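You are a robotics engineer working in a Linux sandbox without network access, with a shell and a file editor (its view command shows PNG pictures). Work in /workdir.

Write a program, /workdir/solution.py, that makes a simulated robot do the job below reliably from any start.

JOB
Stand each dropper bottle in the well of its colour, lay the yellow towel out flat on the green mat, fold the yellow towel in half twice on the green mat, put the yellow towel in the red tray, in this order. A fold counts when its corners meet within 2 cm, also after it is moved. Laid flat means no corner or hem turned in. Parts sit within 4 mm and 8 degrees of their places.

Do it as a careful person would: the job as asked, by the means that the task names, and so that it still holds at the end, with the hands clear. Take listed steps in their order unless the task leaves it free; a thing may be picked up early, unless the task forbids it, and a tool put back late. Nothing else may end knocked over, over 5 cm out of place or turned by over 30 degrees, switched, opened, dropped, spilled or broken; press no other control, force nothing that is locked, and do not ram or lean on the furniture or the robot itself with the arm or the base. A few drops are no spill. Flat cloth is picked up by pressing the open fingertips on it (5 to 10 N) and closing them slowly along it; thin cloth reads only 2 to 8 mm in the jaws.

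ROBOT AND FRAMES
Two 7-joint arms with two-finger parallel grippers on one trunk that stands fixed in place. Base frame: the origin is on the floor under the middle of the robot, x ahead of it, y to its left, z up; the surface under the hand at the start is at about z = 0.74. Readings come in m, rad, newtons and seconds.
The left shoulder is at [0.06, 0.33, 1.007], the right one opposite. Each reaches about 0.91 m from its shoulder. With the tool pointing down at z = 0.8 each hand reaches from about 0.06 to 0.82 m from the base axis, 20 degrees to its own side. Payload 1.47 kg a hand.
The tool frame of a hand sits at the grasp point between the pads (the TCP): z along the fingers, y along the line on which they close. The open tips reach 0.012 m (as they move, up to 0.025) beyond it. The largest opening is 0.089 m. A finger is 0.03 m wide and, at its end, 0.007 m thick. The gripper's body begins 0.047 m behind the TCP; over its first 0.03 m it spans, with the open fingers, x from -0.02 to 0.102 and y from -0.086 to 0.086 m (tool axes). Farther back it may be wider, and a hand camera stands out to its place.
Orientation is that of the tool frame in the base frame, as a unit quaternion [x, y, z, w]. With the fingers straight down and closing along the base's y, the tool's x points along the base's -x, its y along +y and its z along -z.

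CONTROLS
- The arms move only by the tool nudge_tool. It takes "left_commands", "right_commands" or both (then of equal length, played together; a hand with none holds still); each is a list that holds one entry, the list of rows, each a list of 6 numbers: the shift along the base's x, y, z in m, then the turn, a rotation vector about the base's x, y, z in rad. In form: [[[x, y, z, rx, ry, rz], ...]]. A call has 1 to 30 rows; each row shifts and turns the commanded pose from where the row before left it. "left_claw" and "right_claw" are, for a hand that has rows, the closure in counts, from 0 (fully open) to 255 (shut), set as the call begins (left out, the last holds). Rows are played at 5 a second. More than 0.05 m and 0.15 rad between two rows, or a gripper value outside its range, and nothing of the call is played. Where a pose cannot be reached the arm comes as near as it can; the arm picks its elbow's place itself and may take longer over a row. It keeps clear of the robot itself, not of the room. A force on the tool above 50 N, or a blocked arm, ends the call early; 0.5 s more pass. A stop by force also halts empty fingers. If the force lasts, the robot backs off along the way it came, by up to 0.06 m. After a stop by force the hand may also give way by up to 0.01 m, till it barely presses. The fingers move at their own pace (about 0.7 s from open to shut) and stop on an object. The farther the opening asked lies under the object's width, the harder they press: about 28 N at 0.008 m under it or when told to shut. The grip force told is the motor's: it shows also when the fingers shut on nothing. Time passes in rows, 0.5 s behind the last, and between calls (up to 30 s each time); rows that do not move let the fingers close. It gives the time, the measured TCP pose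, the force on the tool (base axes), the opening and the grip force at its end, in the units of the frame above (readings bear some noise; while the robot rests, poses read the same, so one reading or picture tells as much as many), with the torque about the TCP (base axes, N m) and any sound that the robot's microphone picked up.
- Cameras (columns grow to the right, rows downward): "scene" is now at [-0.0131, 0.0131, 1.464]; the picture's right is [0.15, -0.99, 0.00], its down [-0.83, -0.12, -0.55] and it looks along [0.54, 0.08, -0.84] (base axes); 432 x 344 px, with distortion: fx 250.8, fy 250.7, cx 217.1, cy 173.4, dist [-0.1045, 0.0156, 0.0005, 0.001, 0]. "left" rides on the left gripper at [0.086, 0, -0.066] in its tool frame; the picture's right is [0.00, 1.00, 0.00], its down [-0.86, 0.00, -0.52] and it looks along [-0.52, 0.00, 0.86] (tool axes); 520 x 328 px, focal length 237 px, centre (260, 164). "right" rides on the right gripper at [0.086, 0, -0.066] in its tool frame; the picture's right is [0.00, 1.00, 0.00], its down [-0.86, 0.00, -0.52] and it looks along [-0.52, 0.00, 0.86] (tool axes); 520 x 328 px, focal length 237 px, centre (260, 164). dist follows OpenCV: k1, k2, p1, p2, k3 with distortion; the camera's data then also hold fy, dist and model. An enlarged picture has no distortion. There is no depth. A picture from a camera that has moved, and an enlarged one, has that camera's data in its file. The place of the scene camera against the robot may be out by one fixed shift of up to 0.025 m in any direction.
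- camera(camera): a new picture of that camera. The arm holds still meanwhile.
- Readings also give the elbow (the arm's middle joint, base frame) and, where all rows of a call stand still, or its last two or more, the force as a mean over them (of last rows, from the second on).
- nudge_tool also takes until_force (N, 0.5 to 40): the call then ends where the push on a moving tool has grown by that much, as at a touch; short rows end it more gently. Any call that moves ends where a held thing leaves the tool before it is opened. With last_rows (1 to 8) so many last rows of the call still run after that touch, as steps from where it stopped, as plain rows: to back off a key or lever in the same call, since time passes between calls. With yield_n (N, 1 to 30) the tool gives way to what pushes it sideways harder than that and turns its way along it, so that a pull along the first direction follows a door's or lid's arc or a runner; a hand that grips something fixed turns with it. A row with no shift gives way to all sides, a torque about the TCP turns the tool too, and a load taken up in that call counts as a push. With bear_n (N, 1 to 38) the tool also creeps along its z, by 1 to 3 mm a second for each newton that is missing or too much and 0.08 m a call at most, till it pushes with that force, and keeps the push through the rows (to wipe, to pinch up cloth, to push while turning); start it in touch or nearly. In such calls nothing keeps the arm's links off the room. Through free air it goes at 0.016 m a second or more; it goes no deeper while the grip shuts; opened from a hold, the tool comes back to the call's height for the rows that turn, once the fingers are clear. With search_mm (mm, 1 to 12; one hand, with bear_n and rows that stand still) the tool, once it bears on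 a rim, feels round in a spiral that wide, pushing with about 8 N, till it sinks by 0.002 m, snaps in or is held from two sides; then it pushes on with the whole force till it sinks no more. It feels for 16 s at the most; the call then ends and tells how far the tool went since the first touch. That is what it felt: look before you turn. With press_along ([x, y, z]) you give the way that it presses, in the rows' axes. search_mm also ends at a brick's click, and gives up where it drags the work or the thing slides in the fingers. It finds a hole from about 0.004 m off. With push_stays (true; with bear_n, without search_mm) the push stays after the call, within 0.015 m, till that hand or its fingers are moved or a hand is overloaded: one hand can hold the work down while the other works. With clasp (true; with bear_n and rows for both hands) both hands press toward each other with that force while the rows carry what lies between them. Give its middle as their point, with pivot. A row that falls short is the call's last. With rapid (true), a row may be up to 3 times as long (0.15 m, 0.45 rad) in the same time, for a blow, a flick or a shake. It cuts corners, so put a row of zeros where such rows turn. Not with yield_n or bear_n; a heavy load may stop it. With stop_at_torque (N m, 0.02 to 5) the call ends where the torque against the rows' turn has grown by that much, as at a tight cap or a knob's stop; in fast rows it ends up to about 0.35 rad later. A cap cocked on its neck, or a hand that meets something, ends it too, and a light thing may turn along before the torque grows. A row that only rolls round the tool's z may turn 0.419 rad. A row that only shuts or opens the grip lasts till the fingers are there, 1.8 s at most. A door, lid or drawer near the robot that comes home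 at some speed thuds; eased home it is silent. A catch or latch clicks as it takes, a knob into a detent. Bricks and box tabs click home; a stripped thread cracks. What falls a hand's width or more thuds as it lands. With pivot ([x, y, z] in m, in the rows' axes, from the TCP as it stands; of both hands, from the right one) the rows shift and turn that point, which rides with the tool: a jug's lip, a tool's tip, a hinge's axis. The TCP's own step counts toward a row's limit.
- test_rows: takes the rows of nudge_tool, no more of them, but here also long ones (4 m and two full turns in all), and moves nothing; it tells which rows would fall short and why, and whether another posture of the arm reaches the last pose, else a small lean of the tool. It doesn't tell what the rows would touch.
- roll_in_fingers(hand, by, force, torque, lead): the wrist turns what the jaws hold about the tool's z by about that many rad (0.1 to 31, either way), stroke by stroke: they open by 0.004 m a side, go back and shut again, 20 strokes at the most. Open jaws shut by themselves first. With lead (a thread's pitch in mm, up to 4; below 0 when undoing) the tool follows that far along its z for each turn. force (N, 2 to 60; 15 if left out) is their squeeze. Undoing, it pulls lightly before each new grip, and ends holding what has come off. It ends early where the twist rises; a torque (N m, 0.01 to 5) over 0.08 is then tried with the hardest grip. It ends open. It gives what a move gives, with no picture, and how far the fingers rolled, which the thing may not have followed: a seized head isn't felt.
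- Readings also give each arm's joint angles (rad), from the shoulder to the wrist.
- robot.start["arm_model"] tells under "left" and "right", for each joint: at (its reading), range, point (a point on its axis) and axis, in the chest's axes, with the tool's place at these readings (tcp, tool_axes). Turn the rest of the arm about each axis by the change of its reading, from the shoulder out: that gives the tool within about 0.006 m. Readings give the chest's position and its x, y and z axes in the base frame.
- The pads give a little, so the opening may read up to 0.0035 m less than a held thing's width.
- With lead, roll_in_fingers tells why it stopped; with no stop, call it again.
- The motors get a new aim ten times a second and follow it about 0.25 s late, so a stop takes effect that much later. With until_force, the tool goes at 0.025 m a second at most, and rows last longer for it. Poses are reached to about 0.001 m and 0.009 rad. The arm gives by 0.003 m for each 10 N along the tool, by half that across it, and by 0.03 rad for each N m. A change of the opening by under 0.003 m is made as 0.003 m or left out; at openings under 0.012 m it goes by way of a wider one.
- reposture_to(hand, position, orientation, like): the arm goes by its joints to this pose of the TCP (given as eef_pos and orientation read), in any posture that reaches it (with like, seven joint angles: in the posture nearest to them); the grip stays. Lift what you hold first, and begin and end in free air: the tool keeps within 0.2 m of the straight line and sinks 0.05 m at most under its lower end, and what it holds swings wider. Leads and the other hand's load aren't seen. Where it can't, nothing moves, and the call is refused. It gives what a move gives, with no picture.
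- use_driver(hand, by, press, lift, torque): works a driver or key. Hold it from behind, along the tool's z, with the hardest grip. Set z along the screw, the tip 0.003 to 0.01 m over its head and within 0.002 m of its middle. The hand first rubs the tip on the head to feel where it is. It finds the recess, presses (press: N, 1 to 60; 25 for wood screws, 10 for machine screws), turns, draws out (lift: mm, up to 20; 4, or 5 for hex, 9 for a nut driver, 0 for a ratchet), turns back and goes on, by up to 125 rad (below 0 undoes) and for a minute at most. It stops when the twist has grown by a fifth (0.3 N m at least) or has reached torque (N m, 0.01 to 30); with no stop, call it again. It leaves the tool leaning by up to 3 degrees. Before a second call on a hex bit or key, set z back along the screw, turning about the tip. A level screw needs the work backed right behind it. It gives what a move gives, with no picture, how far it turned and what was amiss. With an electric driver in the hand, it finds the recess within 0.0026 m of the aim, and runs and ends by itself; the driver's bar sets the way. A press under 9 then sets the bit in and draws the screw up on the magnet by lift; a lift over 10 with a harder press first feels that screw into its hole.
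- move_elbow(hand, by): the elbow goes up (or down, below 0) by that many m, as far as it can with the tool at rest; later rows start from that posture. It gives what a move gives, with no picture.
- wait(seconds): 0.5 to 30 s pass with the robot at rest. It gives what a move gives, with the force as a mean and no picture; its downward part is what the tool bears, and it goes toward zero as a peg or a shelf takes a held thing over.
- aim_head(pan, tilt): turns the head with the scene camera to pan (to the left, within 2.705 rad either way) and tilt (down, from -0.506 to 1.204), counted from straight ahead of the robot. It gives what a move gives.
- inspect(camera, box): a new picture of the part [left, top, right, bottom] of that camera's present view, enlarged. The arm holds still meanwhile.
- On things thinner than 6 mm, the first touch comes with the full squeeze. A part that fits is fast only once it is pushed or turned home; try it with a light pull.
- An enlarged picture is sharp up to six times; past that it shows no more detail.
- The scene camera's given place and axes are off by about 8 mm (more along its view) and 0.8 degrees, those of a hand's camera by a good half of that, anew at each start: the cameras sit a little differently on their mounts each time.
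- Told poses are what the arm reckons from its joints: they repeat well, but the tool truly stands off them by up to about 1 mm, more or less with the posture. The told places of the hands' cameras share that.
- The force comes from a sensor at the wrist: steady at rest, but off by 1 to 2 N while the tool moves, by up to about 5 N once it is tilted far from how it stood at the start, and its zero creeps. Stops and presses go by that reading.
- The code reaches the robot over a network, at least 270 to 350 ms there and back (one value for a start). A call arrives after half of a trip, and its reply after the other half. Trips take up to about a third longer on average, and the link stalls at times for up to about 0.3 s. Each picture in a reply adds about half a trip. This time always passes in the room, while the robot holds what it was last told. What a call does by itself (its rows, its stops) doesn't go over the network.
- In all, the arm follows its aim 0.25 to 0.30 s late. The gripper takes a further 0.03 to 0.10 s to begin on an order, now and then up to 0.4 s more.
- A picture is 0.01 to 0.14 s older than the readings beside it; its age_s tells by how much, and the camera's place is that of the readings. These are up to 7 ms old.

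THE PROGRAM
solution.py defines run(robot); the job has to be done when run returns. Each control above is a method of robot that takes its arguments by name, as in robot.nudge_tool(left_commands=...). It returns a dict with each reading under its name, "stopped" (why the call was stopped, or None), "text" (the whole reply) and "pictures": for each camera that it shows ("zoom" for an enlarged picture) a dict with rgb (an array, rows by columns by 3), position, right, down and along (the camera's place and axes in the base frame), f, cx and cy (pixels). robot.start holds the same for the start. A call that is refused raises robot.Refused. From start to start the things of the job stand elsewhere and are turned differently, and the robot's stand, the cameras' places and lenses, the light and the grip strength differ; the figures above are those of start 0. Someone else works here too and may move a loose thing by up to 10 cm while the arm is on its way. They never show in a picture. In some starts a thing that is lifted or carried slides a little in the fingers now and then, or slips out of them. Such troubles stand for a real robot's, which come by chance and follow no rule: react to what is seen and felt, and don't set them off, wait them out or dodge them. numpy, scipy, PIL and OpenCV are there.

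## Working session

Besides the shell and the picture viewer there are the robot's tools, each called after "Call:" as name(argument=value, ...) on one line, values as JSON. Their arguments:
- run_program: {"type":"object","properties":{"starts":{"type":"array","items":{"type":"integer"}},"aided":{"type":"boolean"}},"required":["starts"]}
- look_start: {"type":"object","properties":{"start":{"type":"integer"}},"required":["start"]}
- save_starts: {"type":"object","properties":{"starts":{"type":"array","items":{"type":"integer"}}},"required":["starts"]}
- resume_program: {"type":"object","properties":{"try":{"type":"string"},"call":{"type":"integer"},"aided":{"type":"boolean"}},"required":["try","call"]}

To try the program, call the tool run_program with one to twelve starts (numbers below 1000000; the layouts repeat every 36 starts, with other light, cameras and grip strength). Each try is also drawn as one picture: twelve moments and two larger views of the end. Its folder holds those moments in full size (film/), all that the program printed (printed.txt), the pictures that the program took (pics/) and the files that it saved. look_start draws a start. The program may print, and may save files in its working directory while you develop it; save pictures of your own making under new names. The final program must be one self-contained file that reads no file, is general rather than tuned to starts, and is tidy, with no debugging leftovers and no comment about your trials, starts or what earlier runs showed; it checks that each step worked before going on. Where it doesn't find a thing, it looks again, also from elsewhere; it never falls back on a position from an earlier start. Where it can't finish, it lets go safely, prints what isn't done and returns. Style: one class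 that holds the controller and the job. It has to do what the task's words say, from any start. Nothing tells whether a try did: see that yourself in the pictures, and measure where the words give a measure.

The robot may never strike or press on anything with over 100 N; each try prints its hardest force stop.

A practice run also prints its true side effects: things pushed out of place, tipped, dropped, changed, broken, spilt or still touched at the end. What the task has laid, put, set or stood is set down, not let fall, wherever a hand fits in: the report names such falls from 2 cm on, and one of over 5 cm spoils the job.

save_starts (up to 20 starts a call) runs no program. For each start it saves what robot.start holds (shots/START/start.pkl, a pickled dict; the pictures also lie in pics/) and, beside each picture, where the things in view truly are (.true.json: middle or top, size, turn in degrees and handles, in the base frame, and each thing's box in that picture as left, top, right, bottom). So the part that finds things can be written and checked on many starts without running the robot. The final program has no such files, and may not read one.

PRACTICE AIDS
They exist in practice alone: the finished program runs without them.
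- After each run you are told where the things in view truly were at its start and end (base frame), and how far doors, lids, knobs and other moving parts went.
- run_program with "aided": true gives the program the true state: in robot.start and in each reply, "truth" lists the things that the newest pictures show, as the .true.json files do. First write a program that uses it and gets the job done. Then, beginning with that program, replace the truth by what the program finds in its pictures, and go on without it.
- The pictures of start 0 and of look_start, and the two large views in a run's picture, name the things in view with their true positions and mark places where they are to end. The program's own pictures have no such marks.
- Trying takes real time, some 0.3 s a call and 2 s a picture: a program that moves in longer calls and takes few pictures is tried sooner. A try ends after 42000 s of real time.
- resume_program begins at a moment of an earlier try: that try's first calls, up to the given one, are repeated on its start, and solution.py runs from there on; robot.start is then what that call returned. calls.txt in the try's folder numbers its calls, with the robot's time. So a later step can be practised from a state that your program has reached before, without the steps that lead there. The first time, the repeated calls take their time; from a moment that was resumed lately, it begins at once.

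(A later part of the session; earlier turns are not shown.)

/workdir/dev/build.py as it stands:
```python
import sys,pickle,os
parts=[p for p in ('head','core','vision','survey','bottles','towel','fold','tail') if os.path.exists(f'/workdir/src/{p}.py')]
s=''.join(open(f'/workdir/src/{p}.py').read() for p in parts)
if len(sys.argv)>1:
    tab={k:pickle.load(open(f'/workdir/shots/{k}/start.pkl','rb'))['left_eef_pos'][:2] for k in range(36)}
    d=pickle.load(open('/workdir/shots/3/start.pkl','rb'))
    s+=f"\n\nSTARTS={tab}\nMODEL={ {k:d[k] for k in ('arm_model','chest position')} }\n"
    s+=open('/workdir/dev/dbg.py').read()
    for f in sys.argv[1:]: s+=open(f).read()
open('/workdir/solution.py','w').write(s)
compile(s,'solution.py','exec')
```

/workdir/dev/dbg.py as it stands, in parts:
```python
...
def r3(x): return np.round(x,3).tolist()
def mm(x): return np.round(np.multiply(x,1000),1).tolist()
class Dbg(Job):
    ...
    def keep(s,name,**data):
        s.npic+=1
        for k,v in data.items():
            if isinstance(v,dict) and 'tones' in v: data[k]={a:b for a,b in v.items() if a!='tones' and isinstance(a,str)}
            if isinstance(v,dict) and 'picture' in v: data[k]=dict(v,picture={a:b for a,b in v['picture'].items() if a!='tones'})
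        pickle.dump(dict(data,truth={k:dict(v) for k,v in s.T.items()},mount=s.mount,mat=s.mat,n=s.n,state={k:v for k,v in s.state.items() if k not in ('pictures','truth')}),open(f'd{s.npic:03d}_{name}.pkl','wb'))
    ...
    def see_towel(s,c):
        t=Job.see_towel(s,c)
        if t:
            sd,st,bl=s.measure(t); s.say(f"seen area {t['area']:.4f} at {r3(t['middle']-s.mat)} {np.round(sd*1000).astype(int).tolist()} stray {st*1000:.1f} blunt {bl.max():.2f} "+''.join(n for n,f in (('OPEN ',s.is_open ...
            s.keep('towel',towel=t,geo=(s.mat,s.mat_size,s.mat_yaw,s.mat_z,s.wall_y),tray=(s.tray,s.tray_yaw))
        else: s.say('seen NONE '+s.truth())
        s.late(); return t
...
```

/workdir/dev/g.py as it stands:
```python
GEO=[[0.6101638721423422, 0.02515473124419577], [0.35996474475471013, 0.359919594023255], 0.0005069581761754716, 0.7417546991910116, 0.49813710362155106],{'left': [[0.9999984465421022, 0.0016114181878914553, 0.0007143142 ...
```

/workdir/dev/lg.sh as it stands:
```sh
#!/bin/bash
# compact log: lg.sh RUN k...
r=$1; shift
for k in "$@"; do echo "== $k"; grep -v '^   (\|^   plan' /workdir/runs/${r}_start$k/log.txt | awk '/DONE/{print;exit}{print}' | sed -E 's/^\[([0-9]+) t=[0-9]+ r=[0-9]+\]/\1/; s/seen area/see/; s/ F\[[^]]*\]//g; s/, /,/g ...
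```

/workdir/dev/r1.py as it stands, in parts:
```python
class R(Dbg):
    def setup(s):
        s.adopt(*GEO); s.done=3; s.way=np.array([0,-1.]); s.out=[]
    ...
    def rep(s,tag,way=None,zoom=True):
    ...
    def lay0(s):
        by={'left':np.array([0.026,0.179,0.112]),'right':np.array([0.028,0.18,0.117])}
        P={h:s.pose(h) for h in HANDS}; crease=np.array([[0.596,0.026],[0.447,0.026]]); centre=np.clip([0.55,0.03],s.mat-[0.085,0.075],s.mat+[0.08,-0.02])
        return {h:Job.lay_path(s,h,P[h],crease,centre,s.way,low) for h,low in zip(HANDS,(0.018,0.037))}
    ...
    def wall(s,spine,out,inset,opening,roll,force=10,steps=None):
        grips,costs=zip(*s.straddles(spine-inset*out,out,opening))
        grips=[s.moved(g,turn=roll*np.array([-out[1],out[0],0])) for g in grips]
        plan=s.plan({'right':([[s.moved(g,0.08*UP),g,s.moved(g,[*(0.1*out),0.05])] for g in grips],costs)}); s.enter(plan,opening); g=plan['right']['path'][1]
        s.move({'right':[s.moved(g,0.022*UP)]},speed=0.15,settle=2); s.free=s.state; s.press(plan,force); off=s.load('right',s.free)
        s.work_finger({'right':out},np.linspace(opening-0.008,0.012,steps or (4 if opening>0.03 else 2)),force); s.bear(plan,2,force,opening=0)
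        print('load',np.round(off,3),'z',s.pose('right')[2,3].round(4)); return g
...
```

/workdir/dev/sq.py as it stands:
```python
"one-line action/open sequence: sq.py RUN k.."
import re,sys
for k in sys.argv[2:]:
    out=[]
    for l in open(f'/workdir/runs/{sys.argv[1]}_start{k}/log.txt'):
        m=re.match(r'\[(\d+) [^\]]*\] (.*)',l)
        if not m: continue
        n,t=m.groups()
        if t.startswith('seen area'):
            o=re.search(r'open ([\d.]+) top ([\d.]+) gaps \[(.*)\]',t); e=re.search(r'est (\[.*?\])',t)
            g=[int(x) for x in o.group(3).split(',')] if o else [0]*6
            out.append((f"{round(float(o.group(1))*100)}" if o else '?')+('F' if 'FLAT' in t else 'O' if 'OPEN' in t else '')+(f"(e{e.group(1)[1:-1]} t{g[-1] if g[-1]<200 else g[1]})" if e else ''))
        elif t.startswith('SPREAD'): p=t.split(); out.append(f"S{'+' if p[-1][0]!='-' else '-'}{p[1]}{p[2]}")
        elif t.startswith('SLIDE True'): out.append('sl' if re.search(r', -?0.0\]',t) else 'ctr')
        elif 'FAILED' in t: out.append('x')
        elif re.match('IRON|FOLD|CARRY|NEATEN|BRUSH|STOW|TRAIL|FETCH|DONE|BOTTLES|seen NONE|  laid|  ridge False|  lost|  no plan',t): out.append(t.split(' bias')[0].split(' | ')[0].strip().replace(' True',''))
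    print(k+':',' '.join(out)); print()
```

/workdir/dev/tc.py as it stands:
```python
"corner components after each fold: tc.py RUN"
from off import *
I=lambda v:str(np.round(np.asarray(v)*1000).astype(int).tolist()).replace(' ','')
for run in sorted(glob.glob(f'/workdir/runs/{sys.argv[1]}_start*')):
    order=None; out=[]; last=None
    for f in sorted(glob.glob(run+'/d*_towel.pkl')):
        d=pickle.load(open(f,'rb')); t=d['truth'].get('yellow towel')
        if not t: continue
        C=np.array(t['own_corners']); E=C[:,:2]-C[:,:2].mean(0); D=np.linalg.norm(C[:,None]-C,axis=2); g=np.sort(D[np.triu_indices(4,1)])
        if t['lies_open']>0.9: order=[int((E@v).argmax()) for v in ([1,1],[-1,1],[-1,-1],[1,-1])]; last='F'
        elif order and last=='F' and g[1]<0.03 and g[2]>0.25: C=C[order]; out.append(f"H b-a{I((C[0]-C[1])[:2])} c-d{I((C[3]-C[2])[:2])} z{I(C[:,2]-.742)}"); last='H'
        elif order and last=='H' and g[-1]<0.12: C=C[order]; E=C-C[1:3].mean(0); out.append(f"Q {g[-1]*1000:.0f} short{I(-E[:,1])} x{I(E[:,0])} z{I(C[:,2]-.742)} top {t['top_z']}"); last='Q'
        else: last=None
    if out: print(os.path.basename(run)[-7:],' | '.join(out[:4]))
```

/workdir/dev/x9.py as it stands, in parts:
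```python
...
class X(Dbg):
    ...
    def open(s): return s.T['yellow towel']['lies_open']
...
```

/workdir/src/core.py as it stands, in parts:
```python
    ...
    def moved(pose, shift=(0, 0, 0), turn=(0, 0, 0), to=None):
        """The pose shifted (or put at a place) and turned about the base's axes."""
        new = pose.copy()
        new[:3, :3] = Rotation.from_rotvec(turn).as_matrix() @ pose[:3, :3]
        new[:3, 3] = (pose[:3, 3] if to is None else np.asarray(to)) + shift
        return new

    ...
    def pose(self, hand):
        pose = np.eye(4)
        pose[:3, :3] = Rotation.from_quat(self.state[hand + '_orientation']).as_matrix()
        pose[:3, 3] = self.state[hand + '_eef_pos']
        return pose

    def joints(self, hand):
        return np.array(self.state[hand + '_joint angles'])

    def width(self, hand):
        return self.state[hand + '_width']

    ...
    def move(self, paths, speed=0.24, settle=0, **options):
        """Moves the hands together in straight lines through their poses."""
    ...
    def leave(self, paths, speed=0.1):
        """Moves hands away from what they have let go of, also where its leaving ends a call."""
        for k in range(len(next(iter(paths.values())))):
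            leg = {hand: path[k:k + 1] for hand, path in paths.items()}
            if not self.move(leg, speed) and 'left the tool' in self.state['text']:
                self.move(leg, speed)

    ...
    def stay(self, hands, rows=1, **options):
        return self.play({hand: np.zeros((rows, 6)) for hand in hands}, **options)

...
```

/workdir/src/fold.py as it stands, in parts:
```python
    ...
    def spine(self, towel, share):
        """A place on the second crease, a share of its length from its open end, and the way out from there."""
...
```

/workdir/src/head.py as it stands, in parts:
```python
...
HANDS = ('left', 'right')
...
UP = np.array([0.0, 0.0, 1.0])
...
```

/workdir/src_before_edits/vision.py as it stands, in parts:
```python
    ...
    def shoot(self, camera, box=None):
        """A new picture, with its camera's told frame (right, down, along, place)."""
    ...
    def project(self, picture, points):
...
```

View /workdir/dev/v.png

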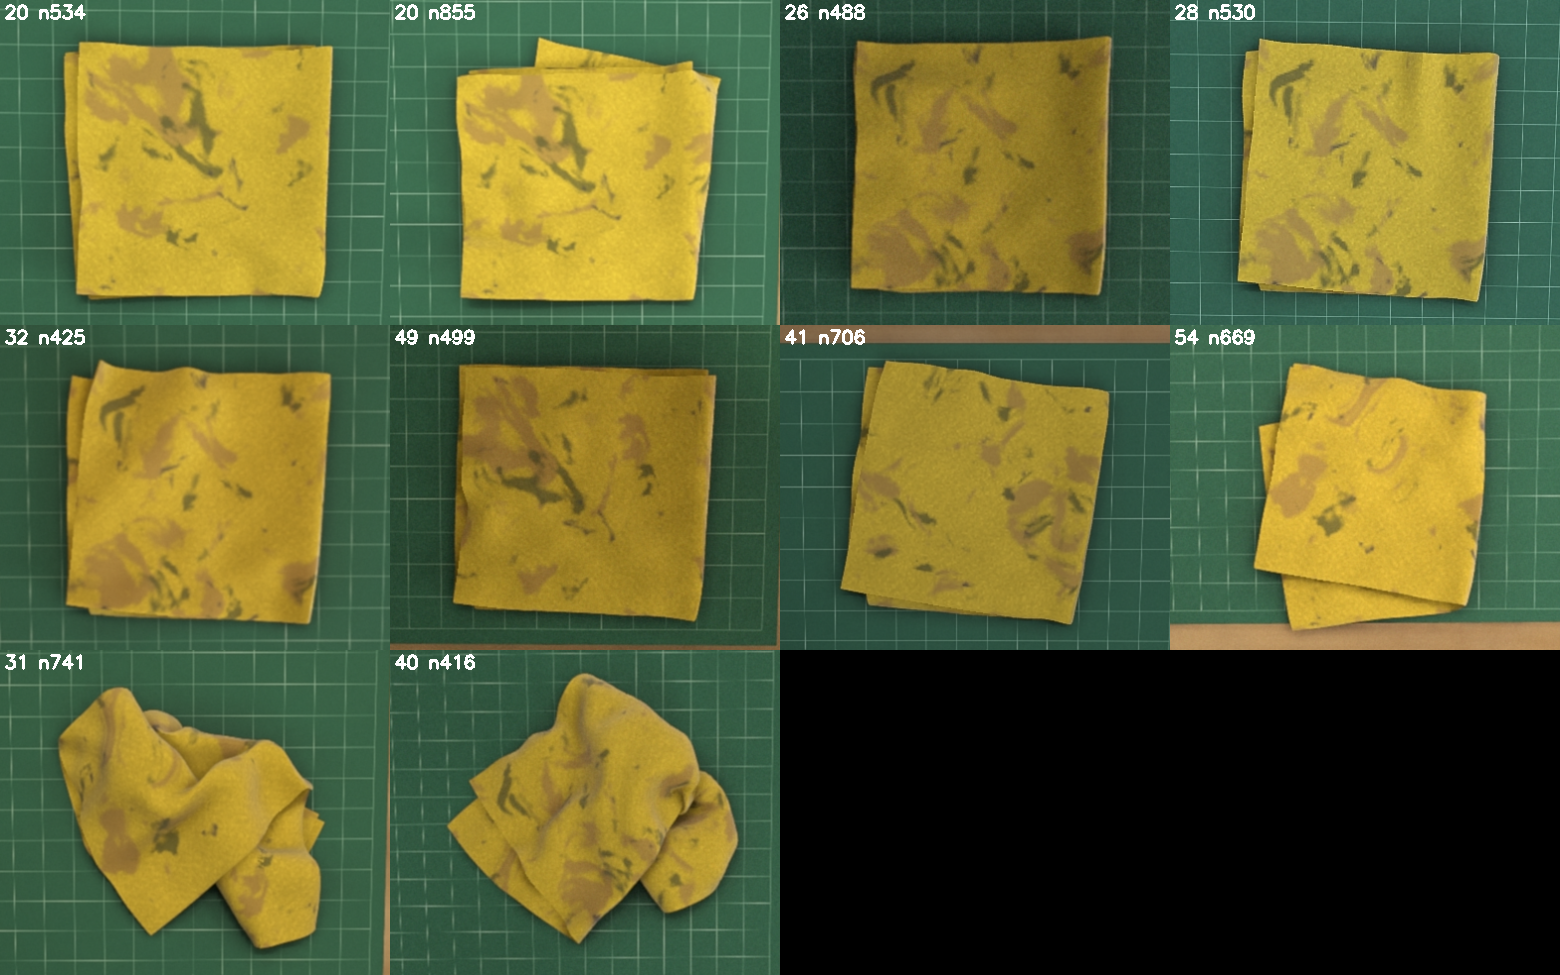

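```bash
cd /workdir; cd dev; python3 tc.py 028 | cut -c1-200; ls ../runs | sed 's/_start.*//' | uniq -c | tr '\n' ' '
```

```text
_start0 H b-a[-6,-13] c-d[1,-2] z[17,2,1,2] | Q 25 short[14,-1,1,18] x[-6,3,-2,2] z[21,3,1,2] top 0.764
_start1 H b-a[1,-5] c-d[0,-2] z[3,2,1,3] | Q 12 short[8,1,-1,11] x[5,3,-4,-1] z[6,6,3,1] top 0.757
start17 H b-a[-1,3] c-d[2,5] z[3,1,1,1] | Q 20 short[3,1,-1,19] x[3,2,-1,6] z[8,3,2,3] top 0.758
start18 H b-a[2,-2] c-d[1,1] z[2,1,4,8] | Q 15 short[4,-1,1,12] x[2,1,-1,-5] z[7,5,1,1] top 0.759
start22 H b-a[1,5] c-d[0,3] z[12,9,1,9] | Q 19 short[4,6,-6,8] x[6,6,-6,-3] z[16,14,6,1] top 0.761
start24 H b-a[5,-3] c-d[0,-2] z[5,1,1,3] | Q 19 short[9,-1,1,18] x[11,2,-2,7] z[11,1,1,1] top 0.764
_start4 H b-a[4,-1] c-d[8,-8] z[2,1,10,14] | Q 15 short[6,-3,3,11] x[10,0,1,4] z[5,7,1,2] top 0.763
      1 003       4 004       5 005       4 006       5 007       6 008       1 009       1 010       1 011       1 012       1 013       1 014       1 015       1 016       1 017       1 018       1 019       1 020       1 021       1 022       1 023       1 024       1 025      12 026      12 027      12 028      12 029       1 030       1 031       1 032       1 033       1 034       1 035       1 036      12 037 
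```

```bash
cd /workdir; for k in 20 26 28 31 32 34 39 49 41 54 40 60; do d=runs/037_start$k; echo $k $(stat -c %y $d/log.txt | cut -c12-19) $(grep -h BOTTLES $d/log.txt | cut -c1-24) $(tail -1 $d/log.txt | cut -c1-26); done; python3 dev/sq.py 029 $(ls -d runs/029_* | sed 's/.*start//') | grep -v '^$' | cut -c1-420; cat dev/x11.py | cut -c1-260
```

```text
20 01:01:00 [350 t=566 r=2515] BOTTL [919 t=1837 r=12891] HALT
26 23:33:02 [214 t=362 r=1566] BOTTL [523 t=1061 r=7558] seen a
28 00:55:39 [308 t=535 r=2219] BOTTL [836 t=1698 r=12515] HALT
31 00:59:03 [517 t=1016 r=3934] BOTT [955 t=2007 r=12776] HALT
32 01:04:04 [258 t=408 r=1836] BOTTL [838 t=1664 r=13077] HALT
34 23:04:14 [848 t=1629 r=5830] BOTT [848 t=1629 r=5830] BOTTLE
39 01:03:34 [277 t=455 r=1989] BOTTL [836 t=1691 r=13046] HALT
49 01:03:37 [293 t=466 r=2048] BOTTL [899 t=1784 r=13050] HALT
41 00:55:40 [456 t=804 r=3284] BOTTL [900 t=1800 r=12524] HALT
54 01:04:59 [278 t=445 r=2007] BOTTL [916 t=1855 r=13133] HALT
40 00:57:13 [221 t=360 r=1591] BOTTL [762 t=1546 r=12609] HALT
60 22:53:07 [760 t=1435 r=5163] BOTT [760 t=1435 r=5163] BOTTLE
13: x BOTTLES 23 S+a3c54 29 S-b1c41 57 S+a2d2 94 sl 98 IRON 88 sl 95 IRON 80 sl 91 S-b1c1 85 sl 97 ctr 99 IRON 88 sl 95 ctr 97 IRON 82 sl 92 S+d3c3 95 sl 98F FOLD1 laid L0 50(e4, 8 t6) FOLD2 laid L1 26(e14 t18) CARRY Vs real no plan CARRY Ap real 28(e49 t49) 28(e50 t49)
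14: x x x BOTTLES 19 S+c70d11 38 S+c1a57 33 S-c1b0 41 S+d1a65 54 S-d1c1 89 sl 99 ctr 100F FOLD1 laid L0 51(e12, 3 t10) S-d2c2 53 S+a98b1 53 S-d1c1 84 sl 98 ctr 98 IRON 87 S+a1b2 79
15: 19 S+c72d11 x 24 S+c22a1 39 S-c23b1 62 S+a2b3 65 S+b2c7 77 sl 92 S-a0d1 84 sl 92 ctr 95 IRON 87 S+b2c1 78 sl 97 IRON False S-a1d1 89 sl 99O ctr 97 IRON 89 S+b2c2 76 S+a1b3 68 S+d16a9 88 sl 94 IRON False S-c1b5 75 S+a3b10 66
19: 22 S+c57d2 27 S+c63a2 39 S-c47b1 54 S+a0b3 79 sl 93 ctr 97 IRON False S-c2b1 90 sl 99 ctr 99 IRON 88 S+d1a2 65 S-c27b28 78 sl 90 S+d2a1 91 sl 99F FOLD1 laid L0 49(e2, 10 t7) FOLD2 laid L2 28(e25 t22) NEATEN 27(e25 t22) NEATEN 27(e26 t23) BRUSH [-21.2, 15.6] 27(e25 t23) S-c3b143 26 S+a94b23 26 S+a1c135 37
21: x BOTTLES False
22: 22 S+c94d2 27 S-b2a1 32 S+c94d2 38 S-c97a2 56 S+d1a3 72 S-c1b24 x 64 S+d2b30 46 S-d2c2 57 S+b1c1 80 sl 91 S-a1d6 86 sl 96 ctr 95 IRON 84 S+b2c3 81 sl 86 S-a28d29 85 sl 93 S+b2c2 82 sl 89
25: 18 S+c79d36 19 S+c2d63 32 S-c4b2 83 sl 92 S+d1a1 88 sl 99F FOLD1 laid L0 50(e4, 11 t8) FOLD2 laid L1 31(e75 t99) S-a1b118 32 S+d2b1 42 S-c27b1 85 sl 99 IRON 85 S+d2a1 90 sl 91 S-c3b28 65 S+d1a30 88 sl 95 ctr 96 IRON 80 S-c2b2 73 S+d1a10 80
27: 20 S+c79d1 34 S-b1d2 32 S+a16d25 43 S-c1d28 64 S+c3b2 91 sl 97 IRON 88 S-d3a1 78 sl 89 S+c28b28 73 S-d3a2 86 sl 98 ctr 99 IRON 88 S+c2b2 72 S+b1a2 92 sl 98 ctr 98 IRON 87 S-c2d1 91 sl 98 IRON 88 S+b2a2 91
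29: 19 S+c85d5 35 S+c1a1 41 S-c33b2 41 S+a1b2 37 S-a38c8 35 S+a6b1 74 S+a2b1 81 sl 96 IRON 84 S-d2c1 82 sl 97 IRON 85 S+a1b1 93 sl 97 IRON 87 S-d2c2 97 sl 100F FOLD1 laid L0 49(e2, 6 t10) FOLD2 laid L1 29(e53 t52) S+b142d128 x 24
3: 19 S-c97a3 x 18 S+c98d1 25 S-c42a2 36 S+b1a3 78 sl 88 S-c2d1 87 sl 98 IRON 86 S+b1a2 90 sl 99F FOLD1 laid L0 50(e3, 8 t9) FOLD2 laid L1 32(e110 t110) S+b114d130 29 S-b2d2 42 S+c1d21 73 S-b2a27 x 55 S-b3a3 74 S+c1d17 66 S-b2a12 75
33: x x BOTTLES False
35: 24 S-c99a4 28 S-c87a45 33 S+b2a19 72 S-c2b30 77 sl 96 ctr 98 IRON 83 S+d1a2 93 sl 98 IRON 92 sl 95 ctr 96 IRON 78 S-c3b14 86 sl 96 IRON 84 S+d1a1 70 S-c26b27 76 S+d1a1 85 sl 88 S-c28b28 83 sl 90 S+d2a2 90 sl 99 IRON 87 sl 94 IRON 84 S-c1b30 81
BOTTLES={33:'wall drop',14:'stand drop',13:'stand wall',21:'drop stand'}
ORDER=[3,22,15,19,25,27,29,35,33,14,13,21]
KINDS={'A':(0.008,0.043,0.1),'B':(0.002,0.026,0.12),'V':(0.008,0.04,0.1)}
COMBOS=['As','Bp','Vp','Bs','Ap','Vs']
class X(Dbg):
    LIMIT=8500
    drop=None; knocks=None; repairs=0; nlay=7
    def loose_corners(s,t):
        if 'lc' not in t: t['lc']=Job.loose_corners(s,t)
        return t['lc']
    # ---- bottles
    def rack_bottle(s,w,plan):
        if s.knocks is None:
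            F=s.feet; s.knocks={}
            for kind in BOTTLES[s.k].split():
                free=[v for v in F if v not in s.knocks]
                if kind=='wall': v=sorted(free,key=lambda v:-F[v][1])[1]
                elif kind=='stand': v=min(free,key=lambda v:np.linalg.norm(F[v]-s.stand+[0.12,0,0]))
                else: v=min(free,key=lambda v:np.linalg.norm(F[v]-s.stand+[0.17,-0.06,0]))
                s.knocks[v]=kind
        kind=s.knocks.pop(w,None)
        if kind in ('wall','stand'):
            s.enter(plan,CAP_OPENING); g=plan['left']['path'][1]; s.move({'left':[s.moved(g,0.03*UP),g]},speed=0.1)
            c=s.unit(g[:3,1]*[1,1,0]); c*=np.sign(c@([0.3,1,0] if kind=='wall' else [1,0.1,0]))
            if s.hand_room([s.moved(g,0.05*c)],CAP_OPENING,w)[0]<0.002: c=-c
            s.move({'left':[s.moved(g,0.048*c)]},speed=0.025,until_force=5); s.leave({'left':[s.moved(s.pose('left'),0.1*UP)]}); s.say(f'KNOCKED {NAMES[w]} {r3(c)}'); return False
        s.drop=w if kind else None
        return Dbg.rack_bottle(s,w,plan)
    def move(s,paths,*a,**k):
        if s.drop is not None and s.holds_bottle():
            s.drop=None; p=s.pose('left')
            Job.move(s,{'left':[s.moved(p,0.05*UP),s.moved(p,0.06*UP,[0.15,0.2,0])]}); s.stay(['left'],opening=0.032); s.stay(['left'],opening=0.01); s.say('DROPPED'); return False
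        return Job.move(s,paths,*a,**k)
    # ---- fold 2 lay
    def lay_path(s,hand,grip,crease,centre,way,low):
        path=Job.lay_path(s,hand,grip,crease,centre,way,low); s.nlay=7
        if low<0.01 or s.lay==0: return path
        w=np.r_[way,0]; last=s.moved(path[4],0.02*w-0.011*UP)
        if s.lay==2:
            tip=last[:3,3]+0.025*last[:3,2]; last=s.moved(last,turn=0.3*np.cross(UP,w)); last=s.moved(last,0.003*UP,to=tip-0.025*last[:3,2])
        s.nlay=8
        return path[:5]+[last,s.moved(last,(path[5]-path[4])[:3,3]+0.005*UP),s.moved(path[6],0.02*w)]
    def lay_fold(s,plan):
        paths={hand:plan[hand]['path'][-s.nlay:] for hand in HANDS}
        if not (s.move({h:paths[h][:2] for h in HANDS},speed=0.15,settle=2) and s.holds_cloth(HANDS) and s.move({h:paths[h][2:-2] for h in HANDS},speed=0.12)):
            s.say('  laid False',HANDS); return False
        s.stay(HANDS,2,opening=0.03); s.leave({h:paths[h][-2:] for h in HANDS}); s.say(f'  laid L{s.lay if s.nlay==8 else 0}'); return True
    def fold_again(s,t):
        n=s.n; r=Dbg.fold_again(s,t)
        if s.n==n and s.lay==2: s.lay=1; r=Dbg.fold_again(s,t)
        return r
    # ---- carrying
    def spot(s,t,kind):
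        if kind!='V': return s.spine(t,0.5)
        c,=s.loose_corners(t); C=s.corners(t); v=C[np.linalg.norm(C-c['place'],axis=1).argmax()]; return v,s.unit(v-t['middle'])
    def carry(s,t,combo,real):
        kind,rel=combo; inset,opening,roll=KINDS[kind]; spine,out=s.spot(t,kind); s.say(f"CARRY {combo} {'real' if real else 'mini'}")
        paths,costs=[],[]
        if real: s.find_tray()
        for grip,cost in s.straddles(spine-inset*out,out,opening):
            grip=s.moved(grip,turn=roll*np.array([-out[1],out[0],0]))
            if not real:
                paths.append([s.moved(grip,[*(a*out),h]) for a,h in ((0,0.08),(0,0),(0.005,0.04),(0.012,0.045),(0.04,0.012),(0.04,0.09))]); costs.append(cost); continue
            for quarter,skew in product(range(4),(0,0.25,-0.25)):
                way=s.towards(s.tray_yaw+quarter*np.pi/2+skew+(kind=='V')*np.pi/4); turn=s.wrapped(s.heading(way)-s.heading(out))
                if abs(turn)<1.7:
                    offset=Rotation.from_rotvec(turn*UP).apply(grip[:3,3]-[*spine,0]); e={'A':0.067,'B':0.07,'V':0.095}[kind]
                    paths.append([s.moved(grip,0.08*UP),grip,s.moved(grip,[*(0.01*out),0.045])]+[s.moved(grip,offset,turn*UP,to=[*(s.tray+run*way),h]) for run,h in ((-0.078-e,0.055),(-0.045,0.06),(e-0.032,0.05),(e,0.014),(e,0.09))])
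                    costs.append(cost+6*abs(skew)+0.7*abs(turn))
        s.mind_tray(0.0 if real else 0.02); plan=s.plan({'right':(paths,costs)}); s.mind_tray()
        if not plan or not s.enter(plan,opening): s.say('  no plan'); return None
        path=plan['right']['path']
        s.move({'right':[s.moved(path[1],0.022*UP)]},speed=0.15,settle=2); free=s.state; s.press(plan,10); off=s.load('right',free)
        s.work_finger({'right':out},np.linspace(opening-0.008,0.012,4 if opening>0.03 else 2),10); s.bear(plan,2,10,opening=0); w0=s.width('right')
        if not (s.holds_cloth(plan) and s.move({'right':path[2:3]},speed=0.1) and s.holds_cloth(plan) and s.move({'right':path[3:-2]},speed=0.12,settle=2)):
            s.say(f'  lost {w0}'); s.give_up(plan); return t['middle']
        free=s.state; s.say(f"  held {w0} {s.width('right')} off {off[1]:.3f} lean {np.arcsin(abs(path[1][2,0])):.2f}"); s.keep('grip',pic=s.shoot('right'))
        s.move({'right':path[-2:-1]},speed=0.05,until_force=4); way=s.unit((path[-2]-path[-3])[:2,3])
        if rel=='s': s.bear(plan,5,5); s.work_finger({'right':-way},(0.018,0.03,0.042,0.054),6,free)
        else: s.stay(plan,3,opening=0.035 if kind!='B' else 0.024)
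        s.leave({'right':[s.moved(s.pose('right'),0.08*UP)]})
        if real: s.find_tray()
        return s.tray if real else t['middle']+0.04*out
    def brush(s,t):
        c,=s.loose_corners(t); err=c['tip']-c['place']; err=s.unit(err)*max(np.linalg.norm(err),0.012) if np.linalg.norm(err)>0.008 else -0.015*s.towards(c['inward'])
        s.say(f'BRUSH {mm(err)}'); s.mind_tray(-0.012); ok=s.poise(['right'],[c['place']+0.04*s.towards(c['inward'])],[err],0.025); s.mind_tray()
        if ok: s.bear(['right'],4,4); s.stroke({'right':err},4)
        return t['middle']
    def neaten(s,t):
        s.repairs+=1
        return Dbg.neaten(s,t) if (s.repairs+s.i)%3 else s.brush(t)
    def true_gap(s):
        C=np.array(s.T['yellow towel']['own_corners']); return cdist(C,C).max()
    def look(s,c): s.park('right'); return s.find_towel(c)
    def mend(s,t,n):
        for _ in range(n):
            if not (t and s.is_quartered(t)) or max(s.true_gap(),s.loose_corners(t)[0]['gap'])<0.0135: break
            s.park('right'); t=s.find_towel(s.neaten(t))
        return t
    def stow(s,t):
        for c in range(3):
            if time.time()-s.t0>s.LIMIT-1000: break
            spine,out=s.spine(t,0.5)
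            if s.in_tray(spine+0.05*out,0.04): break
            s.cyc+=1; at=s.carry(t,COMBOS[s.cyc%6],False)
            if at is None: break
            t=s.mend(s.find_towel(at),2)
            if not (t and s.is_quartered(t)): return s.mat
            s.park('right')
        s.cyc+=1; at=s.carry(t,COMBOS[s.cyc%6],True)
        if at is None: at=s.carry(t,'Ap',True)
        s.mend(s.find_towel(t['middle'] if at is None else at),3); s.goes=4
        return s.tray
    def go(s):
        s.i=ORDER.index(s.k); s.lay=(1,2)[s.i%2]; s.cyc=s.i
        s.survey()
        if s.k in BOTTLES:
            if not s.rack_bottles(): return
        else:
            s.stand=np.array([*(s.mat+[.12,.275]),.74]); s.stand_yaw=0.
            s.boxes['zone']=(s.mat+[-0.015,0.335],0.,np.array([0.205,0.14]),0.09)
        while True:
            s.done=1; s.treat_towel(); s.say(f'DONE {s.done}'); s.lay=3-s.lay if s.lay else 1
            if s.done<5 or time.time()-s.t0>s.LIMIT-600: return
```

```bash
cd /workdir; W=170 dev/lg.sh 037 34 | grep -v "well shift\|^[0-9]* aim [a-z]* err" | cut -c1-230 | head -40;  W=170 dev/lg.sh 037 60 | grep -v "well shift\|^[0-9]* aim [a-z]* err" | head -40; grep -h "^   (" runs/037_start60/log.txt | cut -c1-200 | head -20
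```

```text
== 34
28 survey True [0.56,0.075] 0.473 -0.228
35 stand True ([0.119,0.274],(0.005))
45 found 11+0/11 {'white': 4,'purple': 1,'red': 3,'blue': 2,'green': 1,'black': 3,'pink': 4,'yellow': 2,'brown': 0,'teal': 0,'orange': 4}{}
55   touch after 11.4/14
58   touch after 10.1/14
61   touch after 10.0/14
64   touch after 10.1/14
69   touch after 3.6/12
81   touch after 10.6/14
86   touch after 2.7/12
98   touch after 11.1/14
101   touch after 11.4/14
106   touch after 2.7/12
119   touch after 10.6/14
122   touch after 10.4/14
125   touch after 9.0/14
130   touch after 3.2/12
137 FAILED black (([0.214,0.221,0.049]),144) | l [0.337,0.389,0.945] w0.0099
141 stand True ([0.119,0.274],(0.005))
173 found 6+0/7 {'red': 3,'yellow': 2,'blue': 2,'orange': 1,'brown': 0,'teal': 0}{}
187   touch after 2.3/12
201   touch after 3.5/12
215   touch after 3.4/12
229   touch after 3.3/12
243   touch after 3.5/12
257   touch after 3.4/12
264 stand True ([0.119,0.274],(0.004))
295 found 0+0/1 {}{}
301 felt black False
306 stand True ([0.119,0.275],(0.005))
337 found 0+0/1 {}{}
343 felt black False
348 stand True ([0.119,0.275],(0.005))
379 found 0+0/1 {}{}
385 felt black False
390 stand True ([0.119,0.275],(0.006))
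421 found 0+0/1 {}{}
427 felt black False
432 stand True ([0.119,0.275],(0.005))
== 60
31 survey True [0.51,0.125] 0.472 -0.225
38 stand True ([0.12,0.275],(-0.001))
53 found 11+0/11 {'blue': 3,'orange': 2,'purple': 3,'black': 1,'white': 1,'pink': 1,'green': 3,'yellow': 2,'red': 2,'teal': 1,'brown': 1}{}
67   touch after 3.5/12
79   touch after 9.9/14
84   touch after 3.2/12
98   touch after 2.6/12
112   touch after 2.2/12
126   touch after 1.9/12
140   touch after 2.5/12
147 FAILED brown (([0.391,0.424,0.753]),90) | l [0.427,0.483,0.951] w0.0091
151 stand True ([0.12,0.275],(-0.001))
163 found 4+1/5 {'blue': 3,'orange': 2,'red': 4,'teal': 1}{'brown': ([0.393,0.431,0.754],(([0.391,0.424,0.753]),90))}
163   fallen plan brown upright 0.0 opening 0.04 cost 0.3
165 aim fallen brown NONE 
165 righted brown False standing False
171 stand True ([0.12,0.275],(-0.001))
197 found 4+1/5 {'blue': 0,'orange': 2,'teal': 1,'red': 1}{'brown': ([0.414,0.449,0.754],(([0.391,0.424,0.753]),90))}
197   fallen plan brown upright 0.0 opening 0.04 cost 2.3
200 aim fallen brown NONE 
200 righted brown False standing False
205 stand True ([0.12,0.275],(-0.002))
229 found 4+1/5 {'blue': 0,'orange': 2,'teal': 1,'red': 1}{'brown': ([0.309,0.529,0.754],(([0.391,0.424,0.753]),90))}
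229   fallen plan brown upright 1.0 opening 0.04 cost 2.9
231 aim fallen brown NONE 
231 righted brown False standing False
236 stand True ([0.12,0.275],(-0.001))
267 found 4+1/5 {'blue': 0,'orange': 3,'teal': 1,'red': 1}{'brown': ([0.375,0.403,0.754],(([0.391,0.424,0.753]),90))}
267   fallen plan brown upright 0.0 opening 0.04 cost 0.4
270 aim fallen brown NONE 
270 righted brown False standing False
274 stand True ([0.12,0.275],(-0.001))
305 found 4+1/5 {'blue': 0,'orange': 3,'teal': 1,'red': 1}{'brown': ([0.403,0.557,0.754],(([0.391,0.424,0.753]),90))}
305   fallen plan brown NONE
319   touch after 3.4/12
321   fallen plan brown NONE
333   touch after 3.4/12
335   fallen plan brown upright 0.0 opening 0.089 cost 0.7
337 aim fallen brown NONE 
   (147 nudge_tool) stopped in row 5 (left hand): the held thing left the tool; the commanded pose is now the measured one
   (230 reposture_to) stopped (left hand): the force on the tool passed its limit at 62 N (the readings are from after the stop); the commanded pose is 
   (231 nudge_tool) stopped in row 3 (left hand): the force on the tool passed its limit at 57 N (the readings are from after the stop); the commanded
```

```bash
cd /workdir
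cat dev/z.py; for k in 20 31 41 54 40 49 28 32 26; do echo -n "$k: "; for n in $(grep -h "ridge " runs/037_start$k/log.txt | sed -E 's/^\[([0-9]+).*/\1/'); do python3 - <<EOF
import ast
for l in open('runs/037_start$k/joints.txt'):
    if l.startswith('(') and $n-6<=int(l[1:l.index(',')])<=$n:
        c=eval(l,{'np':__import__('numpy')}); 
        if c[3].get('left_claw')==255: print(c[0],c[2]['left_width'],c[2]['right_width'],end=' | ')
EOF
done; echo; done
cat > dev/e.py <<'EOF'
class X(R):
    def raw(s,tag):
        s.shoot('scene'); C=np.array(s.T['yellow towel']['own_corners'])[[1,0,3,2]]; print(tag,'outer-inner',mm(C[0]-C[1]),mm(C[3]-C[2]),s.width('left'),s.width('right'))
    def zoom(s,c,half=40):
        p=s.shoot('scene'); u=s.project(p,np.array([c]))[0]; s.keep('z',pic=s.shoot('scene',[u[0]-half,u[1]-0.8*half,u[0]+half,u[1]+0.8*half]))
    def go(s):
        s.setup(); s.raw('gripped'); s.keep('z',pic=s.shoot('left')); s.keep('z',pic=s.shoot('right')); P=s.lay0(); w=np.r_[s.way,0]
        s.move({h:P[h][:1] for h in HANDS},speed=0.15,settle=2); s.raw('hang'); s.keep('z',pic=s.shoot('left'))
        s.move({h:P[h][1:2] for h in HANDS},speed=0.15,settle=2)
        end={h:s.moved(P[h][4],0.025*w-d*UP) for h,d in zip(HANDS,(0.012,0.028))}
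        s.move({h:P[h][2:5]+[end[h]] for h in HANDS},speed=0.12,settle=2); s.rep('held',zoom=False); s.keep('z',pic=s.shoot('left')); print(s.n)
        s.stay(HANDS,2,opening=0.04); s.keep('z',pic=s.shoot('left')); s.leave({h:[s.moved(end[h],0.07*UP)] for h in HANDS}); s.keep('z',pic=s.shoot('left')); s.keep('z',pic=s.shoot('right'))
        s.move({'left':[s.moved(s.pose('left'),[0,0.25,0.08])]}); s.rep('free'); print(s.n,r3(end['left'][:3,3]),r3(end['right'][:3,3]))
        t=s.see_towel(np.array([.55,0.0])); s.keep('z',pic=t['picture']); print([r3(x) for x in s.spine(t,0.5)],s.n)
EOF
python3 dev/build.py dev/g.py dev/r1.py dev/e.py
```

```text
from off import *
ims=[]
for r in sys.argv[1:]: ims+=[bgr(d['pic']) for d in load(r,'z')]
show(ims,5,0.62)
20: 521 0.0036 0.0039 | 839 0.0025 0.0039 | 842 0.0045 0.0039 | 
31: 725 0.01 0.0041 | 728 0.0092 0.0041 | 
41: 691 0.0088 0.004 | 694 0.0052 0.004 | 
54: 654 0.0025 0.0032 | 657 0.0045 0.0032 | 
40: 399 0.0106 0.002 | 402 0.0106 0.002 | 
49: 486 0.004 0.0036 | 
28: 518 0.004 0.004 | 
32: 412 0.0038 0.0035 | 
26: 477 0.0053 0.0035 | 
```

Call:
resume_program(try="028_start1", call=179, aided=true)

```text
start 1: the program ran to its end; ended at 439 s after 27 calls; force stops 0; side effects: none; picture: runs/038_start1/film.png
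truly, at the start (base frame, m): red dropper bottle middle [0.519, 0.328, 0.778], turned -107.0 degrees; orange dropper bottle middle [0.546, 0.418, 0.778], turned -169.0 degrees; yellow dropper bottle middle [0.623, 0.335, 0.778], turned -80.0 degrees; green dropper bottle middle [0.442, 0.255, 0.778], turned 98.0 degrees; teal dropper bottle middle [0.433, 0.43, 0.778], turned 172.0 degrees; blue dropper bottle middle [0.733, 0.437, 0.778], turned -58.0 degrees; purple dropper bottle middle [0.613, 0.261, 0.778], turned -118.0 degrees; pink dropper bottle middle [0.402, 0.333, 0.778], turned -119.0 degrees; brown dropper bottle middle [0.547, 0.265, 0.778], turned -115.0 degrees; black dropper bottle middle [0.455, 0.337, 0.778], turned -101.0 degrees; white dropper bottle middle [0.496, 0.246, 0.778], turned 82.0 degrees; yellow towel middle [0.51, -0.241, 0.759], its own corners [[0.429, -0.307, 0.741], [0.498, -0.282, 0.741], [0.526, -0.274, 0.786], [0.436, -0.213, 0.749]], 21% lying open; green mat top [0.61, 0.025, 0.742], turned -90.0 degrees; red tray top [0.794, -0.308, 0.744], turned -61.0 degrees
truly, at the end (base frame, m): red dropper bottle middle [0.519, 0.328, 0.778], turned -107.0 degrees; orange dropper bottle middle [0.546, 0.418, 0.778], turned -169.0 degrees; yellow dropper bottle middle [0.623, 0.335, 0.778], turned -80.0 degrees; green dropper bottle middle [0.442, 0.255, 0.778], turned 98.0 degrees; teal dropper bottle middle [0.433, 0.43, 0.778], turned 172.0 degrees; blue dropper bottle middle [0.733, 0.437, 0.778], turned -58.0 degrees; purple dropper bottle middle [0.613, 0.261, 0.778], turned -118.0 degrees; pink dropper bottle middle [0.402, 0.333, 0.778], turned -119.0 degrees; brown dropper bottle middle [0.547, 0.265, 0.778], turned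 -115.0 degrees; black dropper bottle middle [0.455, 0.337, 0.778], turned -101.0 degrees; white dropper bottle middle [0.496, 0.246, 0.778], turned 82.0 degrees; yellow towel middle [0.557, -0.027, 0.746], its own corners [[0.634, 0.041, 0.748], [0.636, 0.035, 0.748], [0.628, 0.034, 0.743], [0.627, 0.042, 0.745]], 27% lying open; green mat top [0.61, 0.025, 0.742], turned -90.0 degrees; red tray top [0.794, -0.308, 0.744], turned -61.0 degrees
gripped outer-inner [0.0, -6.0, 0.0] [-2.0, 0.0, 2.0] 0.0048 0.0028
hang outer-inner [3.0, -4.0, 8.0] [-1.0, -6.0, 5.0] 0.0048 0.0028
held t202 gap 12 short[8,1,-1,8] across[5,3,-3,-2] z[6,6,3,1] top 0.774 at[629,44] w0.0028
12
free t275 gap 12 short[6,1,-1,8] across[5,3,-4,-3] z[6,6,3,1] top 0.758 at[631,42] w0.04
21 [0.611, -0.078, 0.773] [0.484, -0.078, 0.78]
[[0.551, -0.103], [-0.074, -0.997]] 27
```

```bash
cd /workdir/dev; sed -i 's/show(ims,5,0.62)/show(ims,3,1.0)/' z.py; python3 z.py 038_start1
```

```text
(no output)
```

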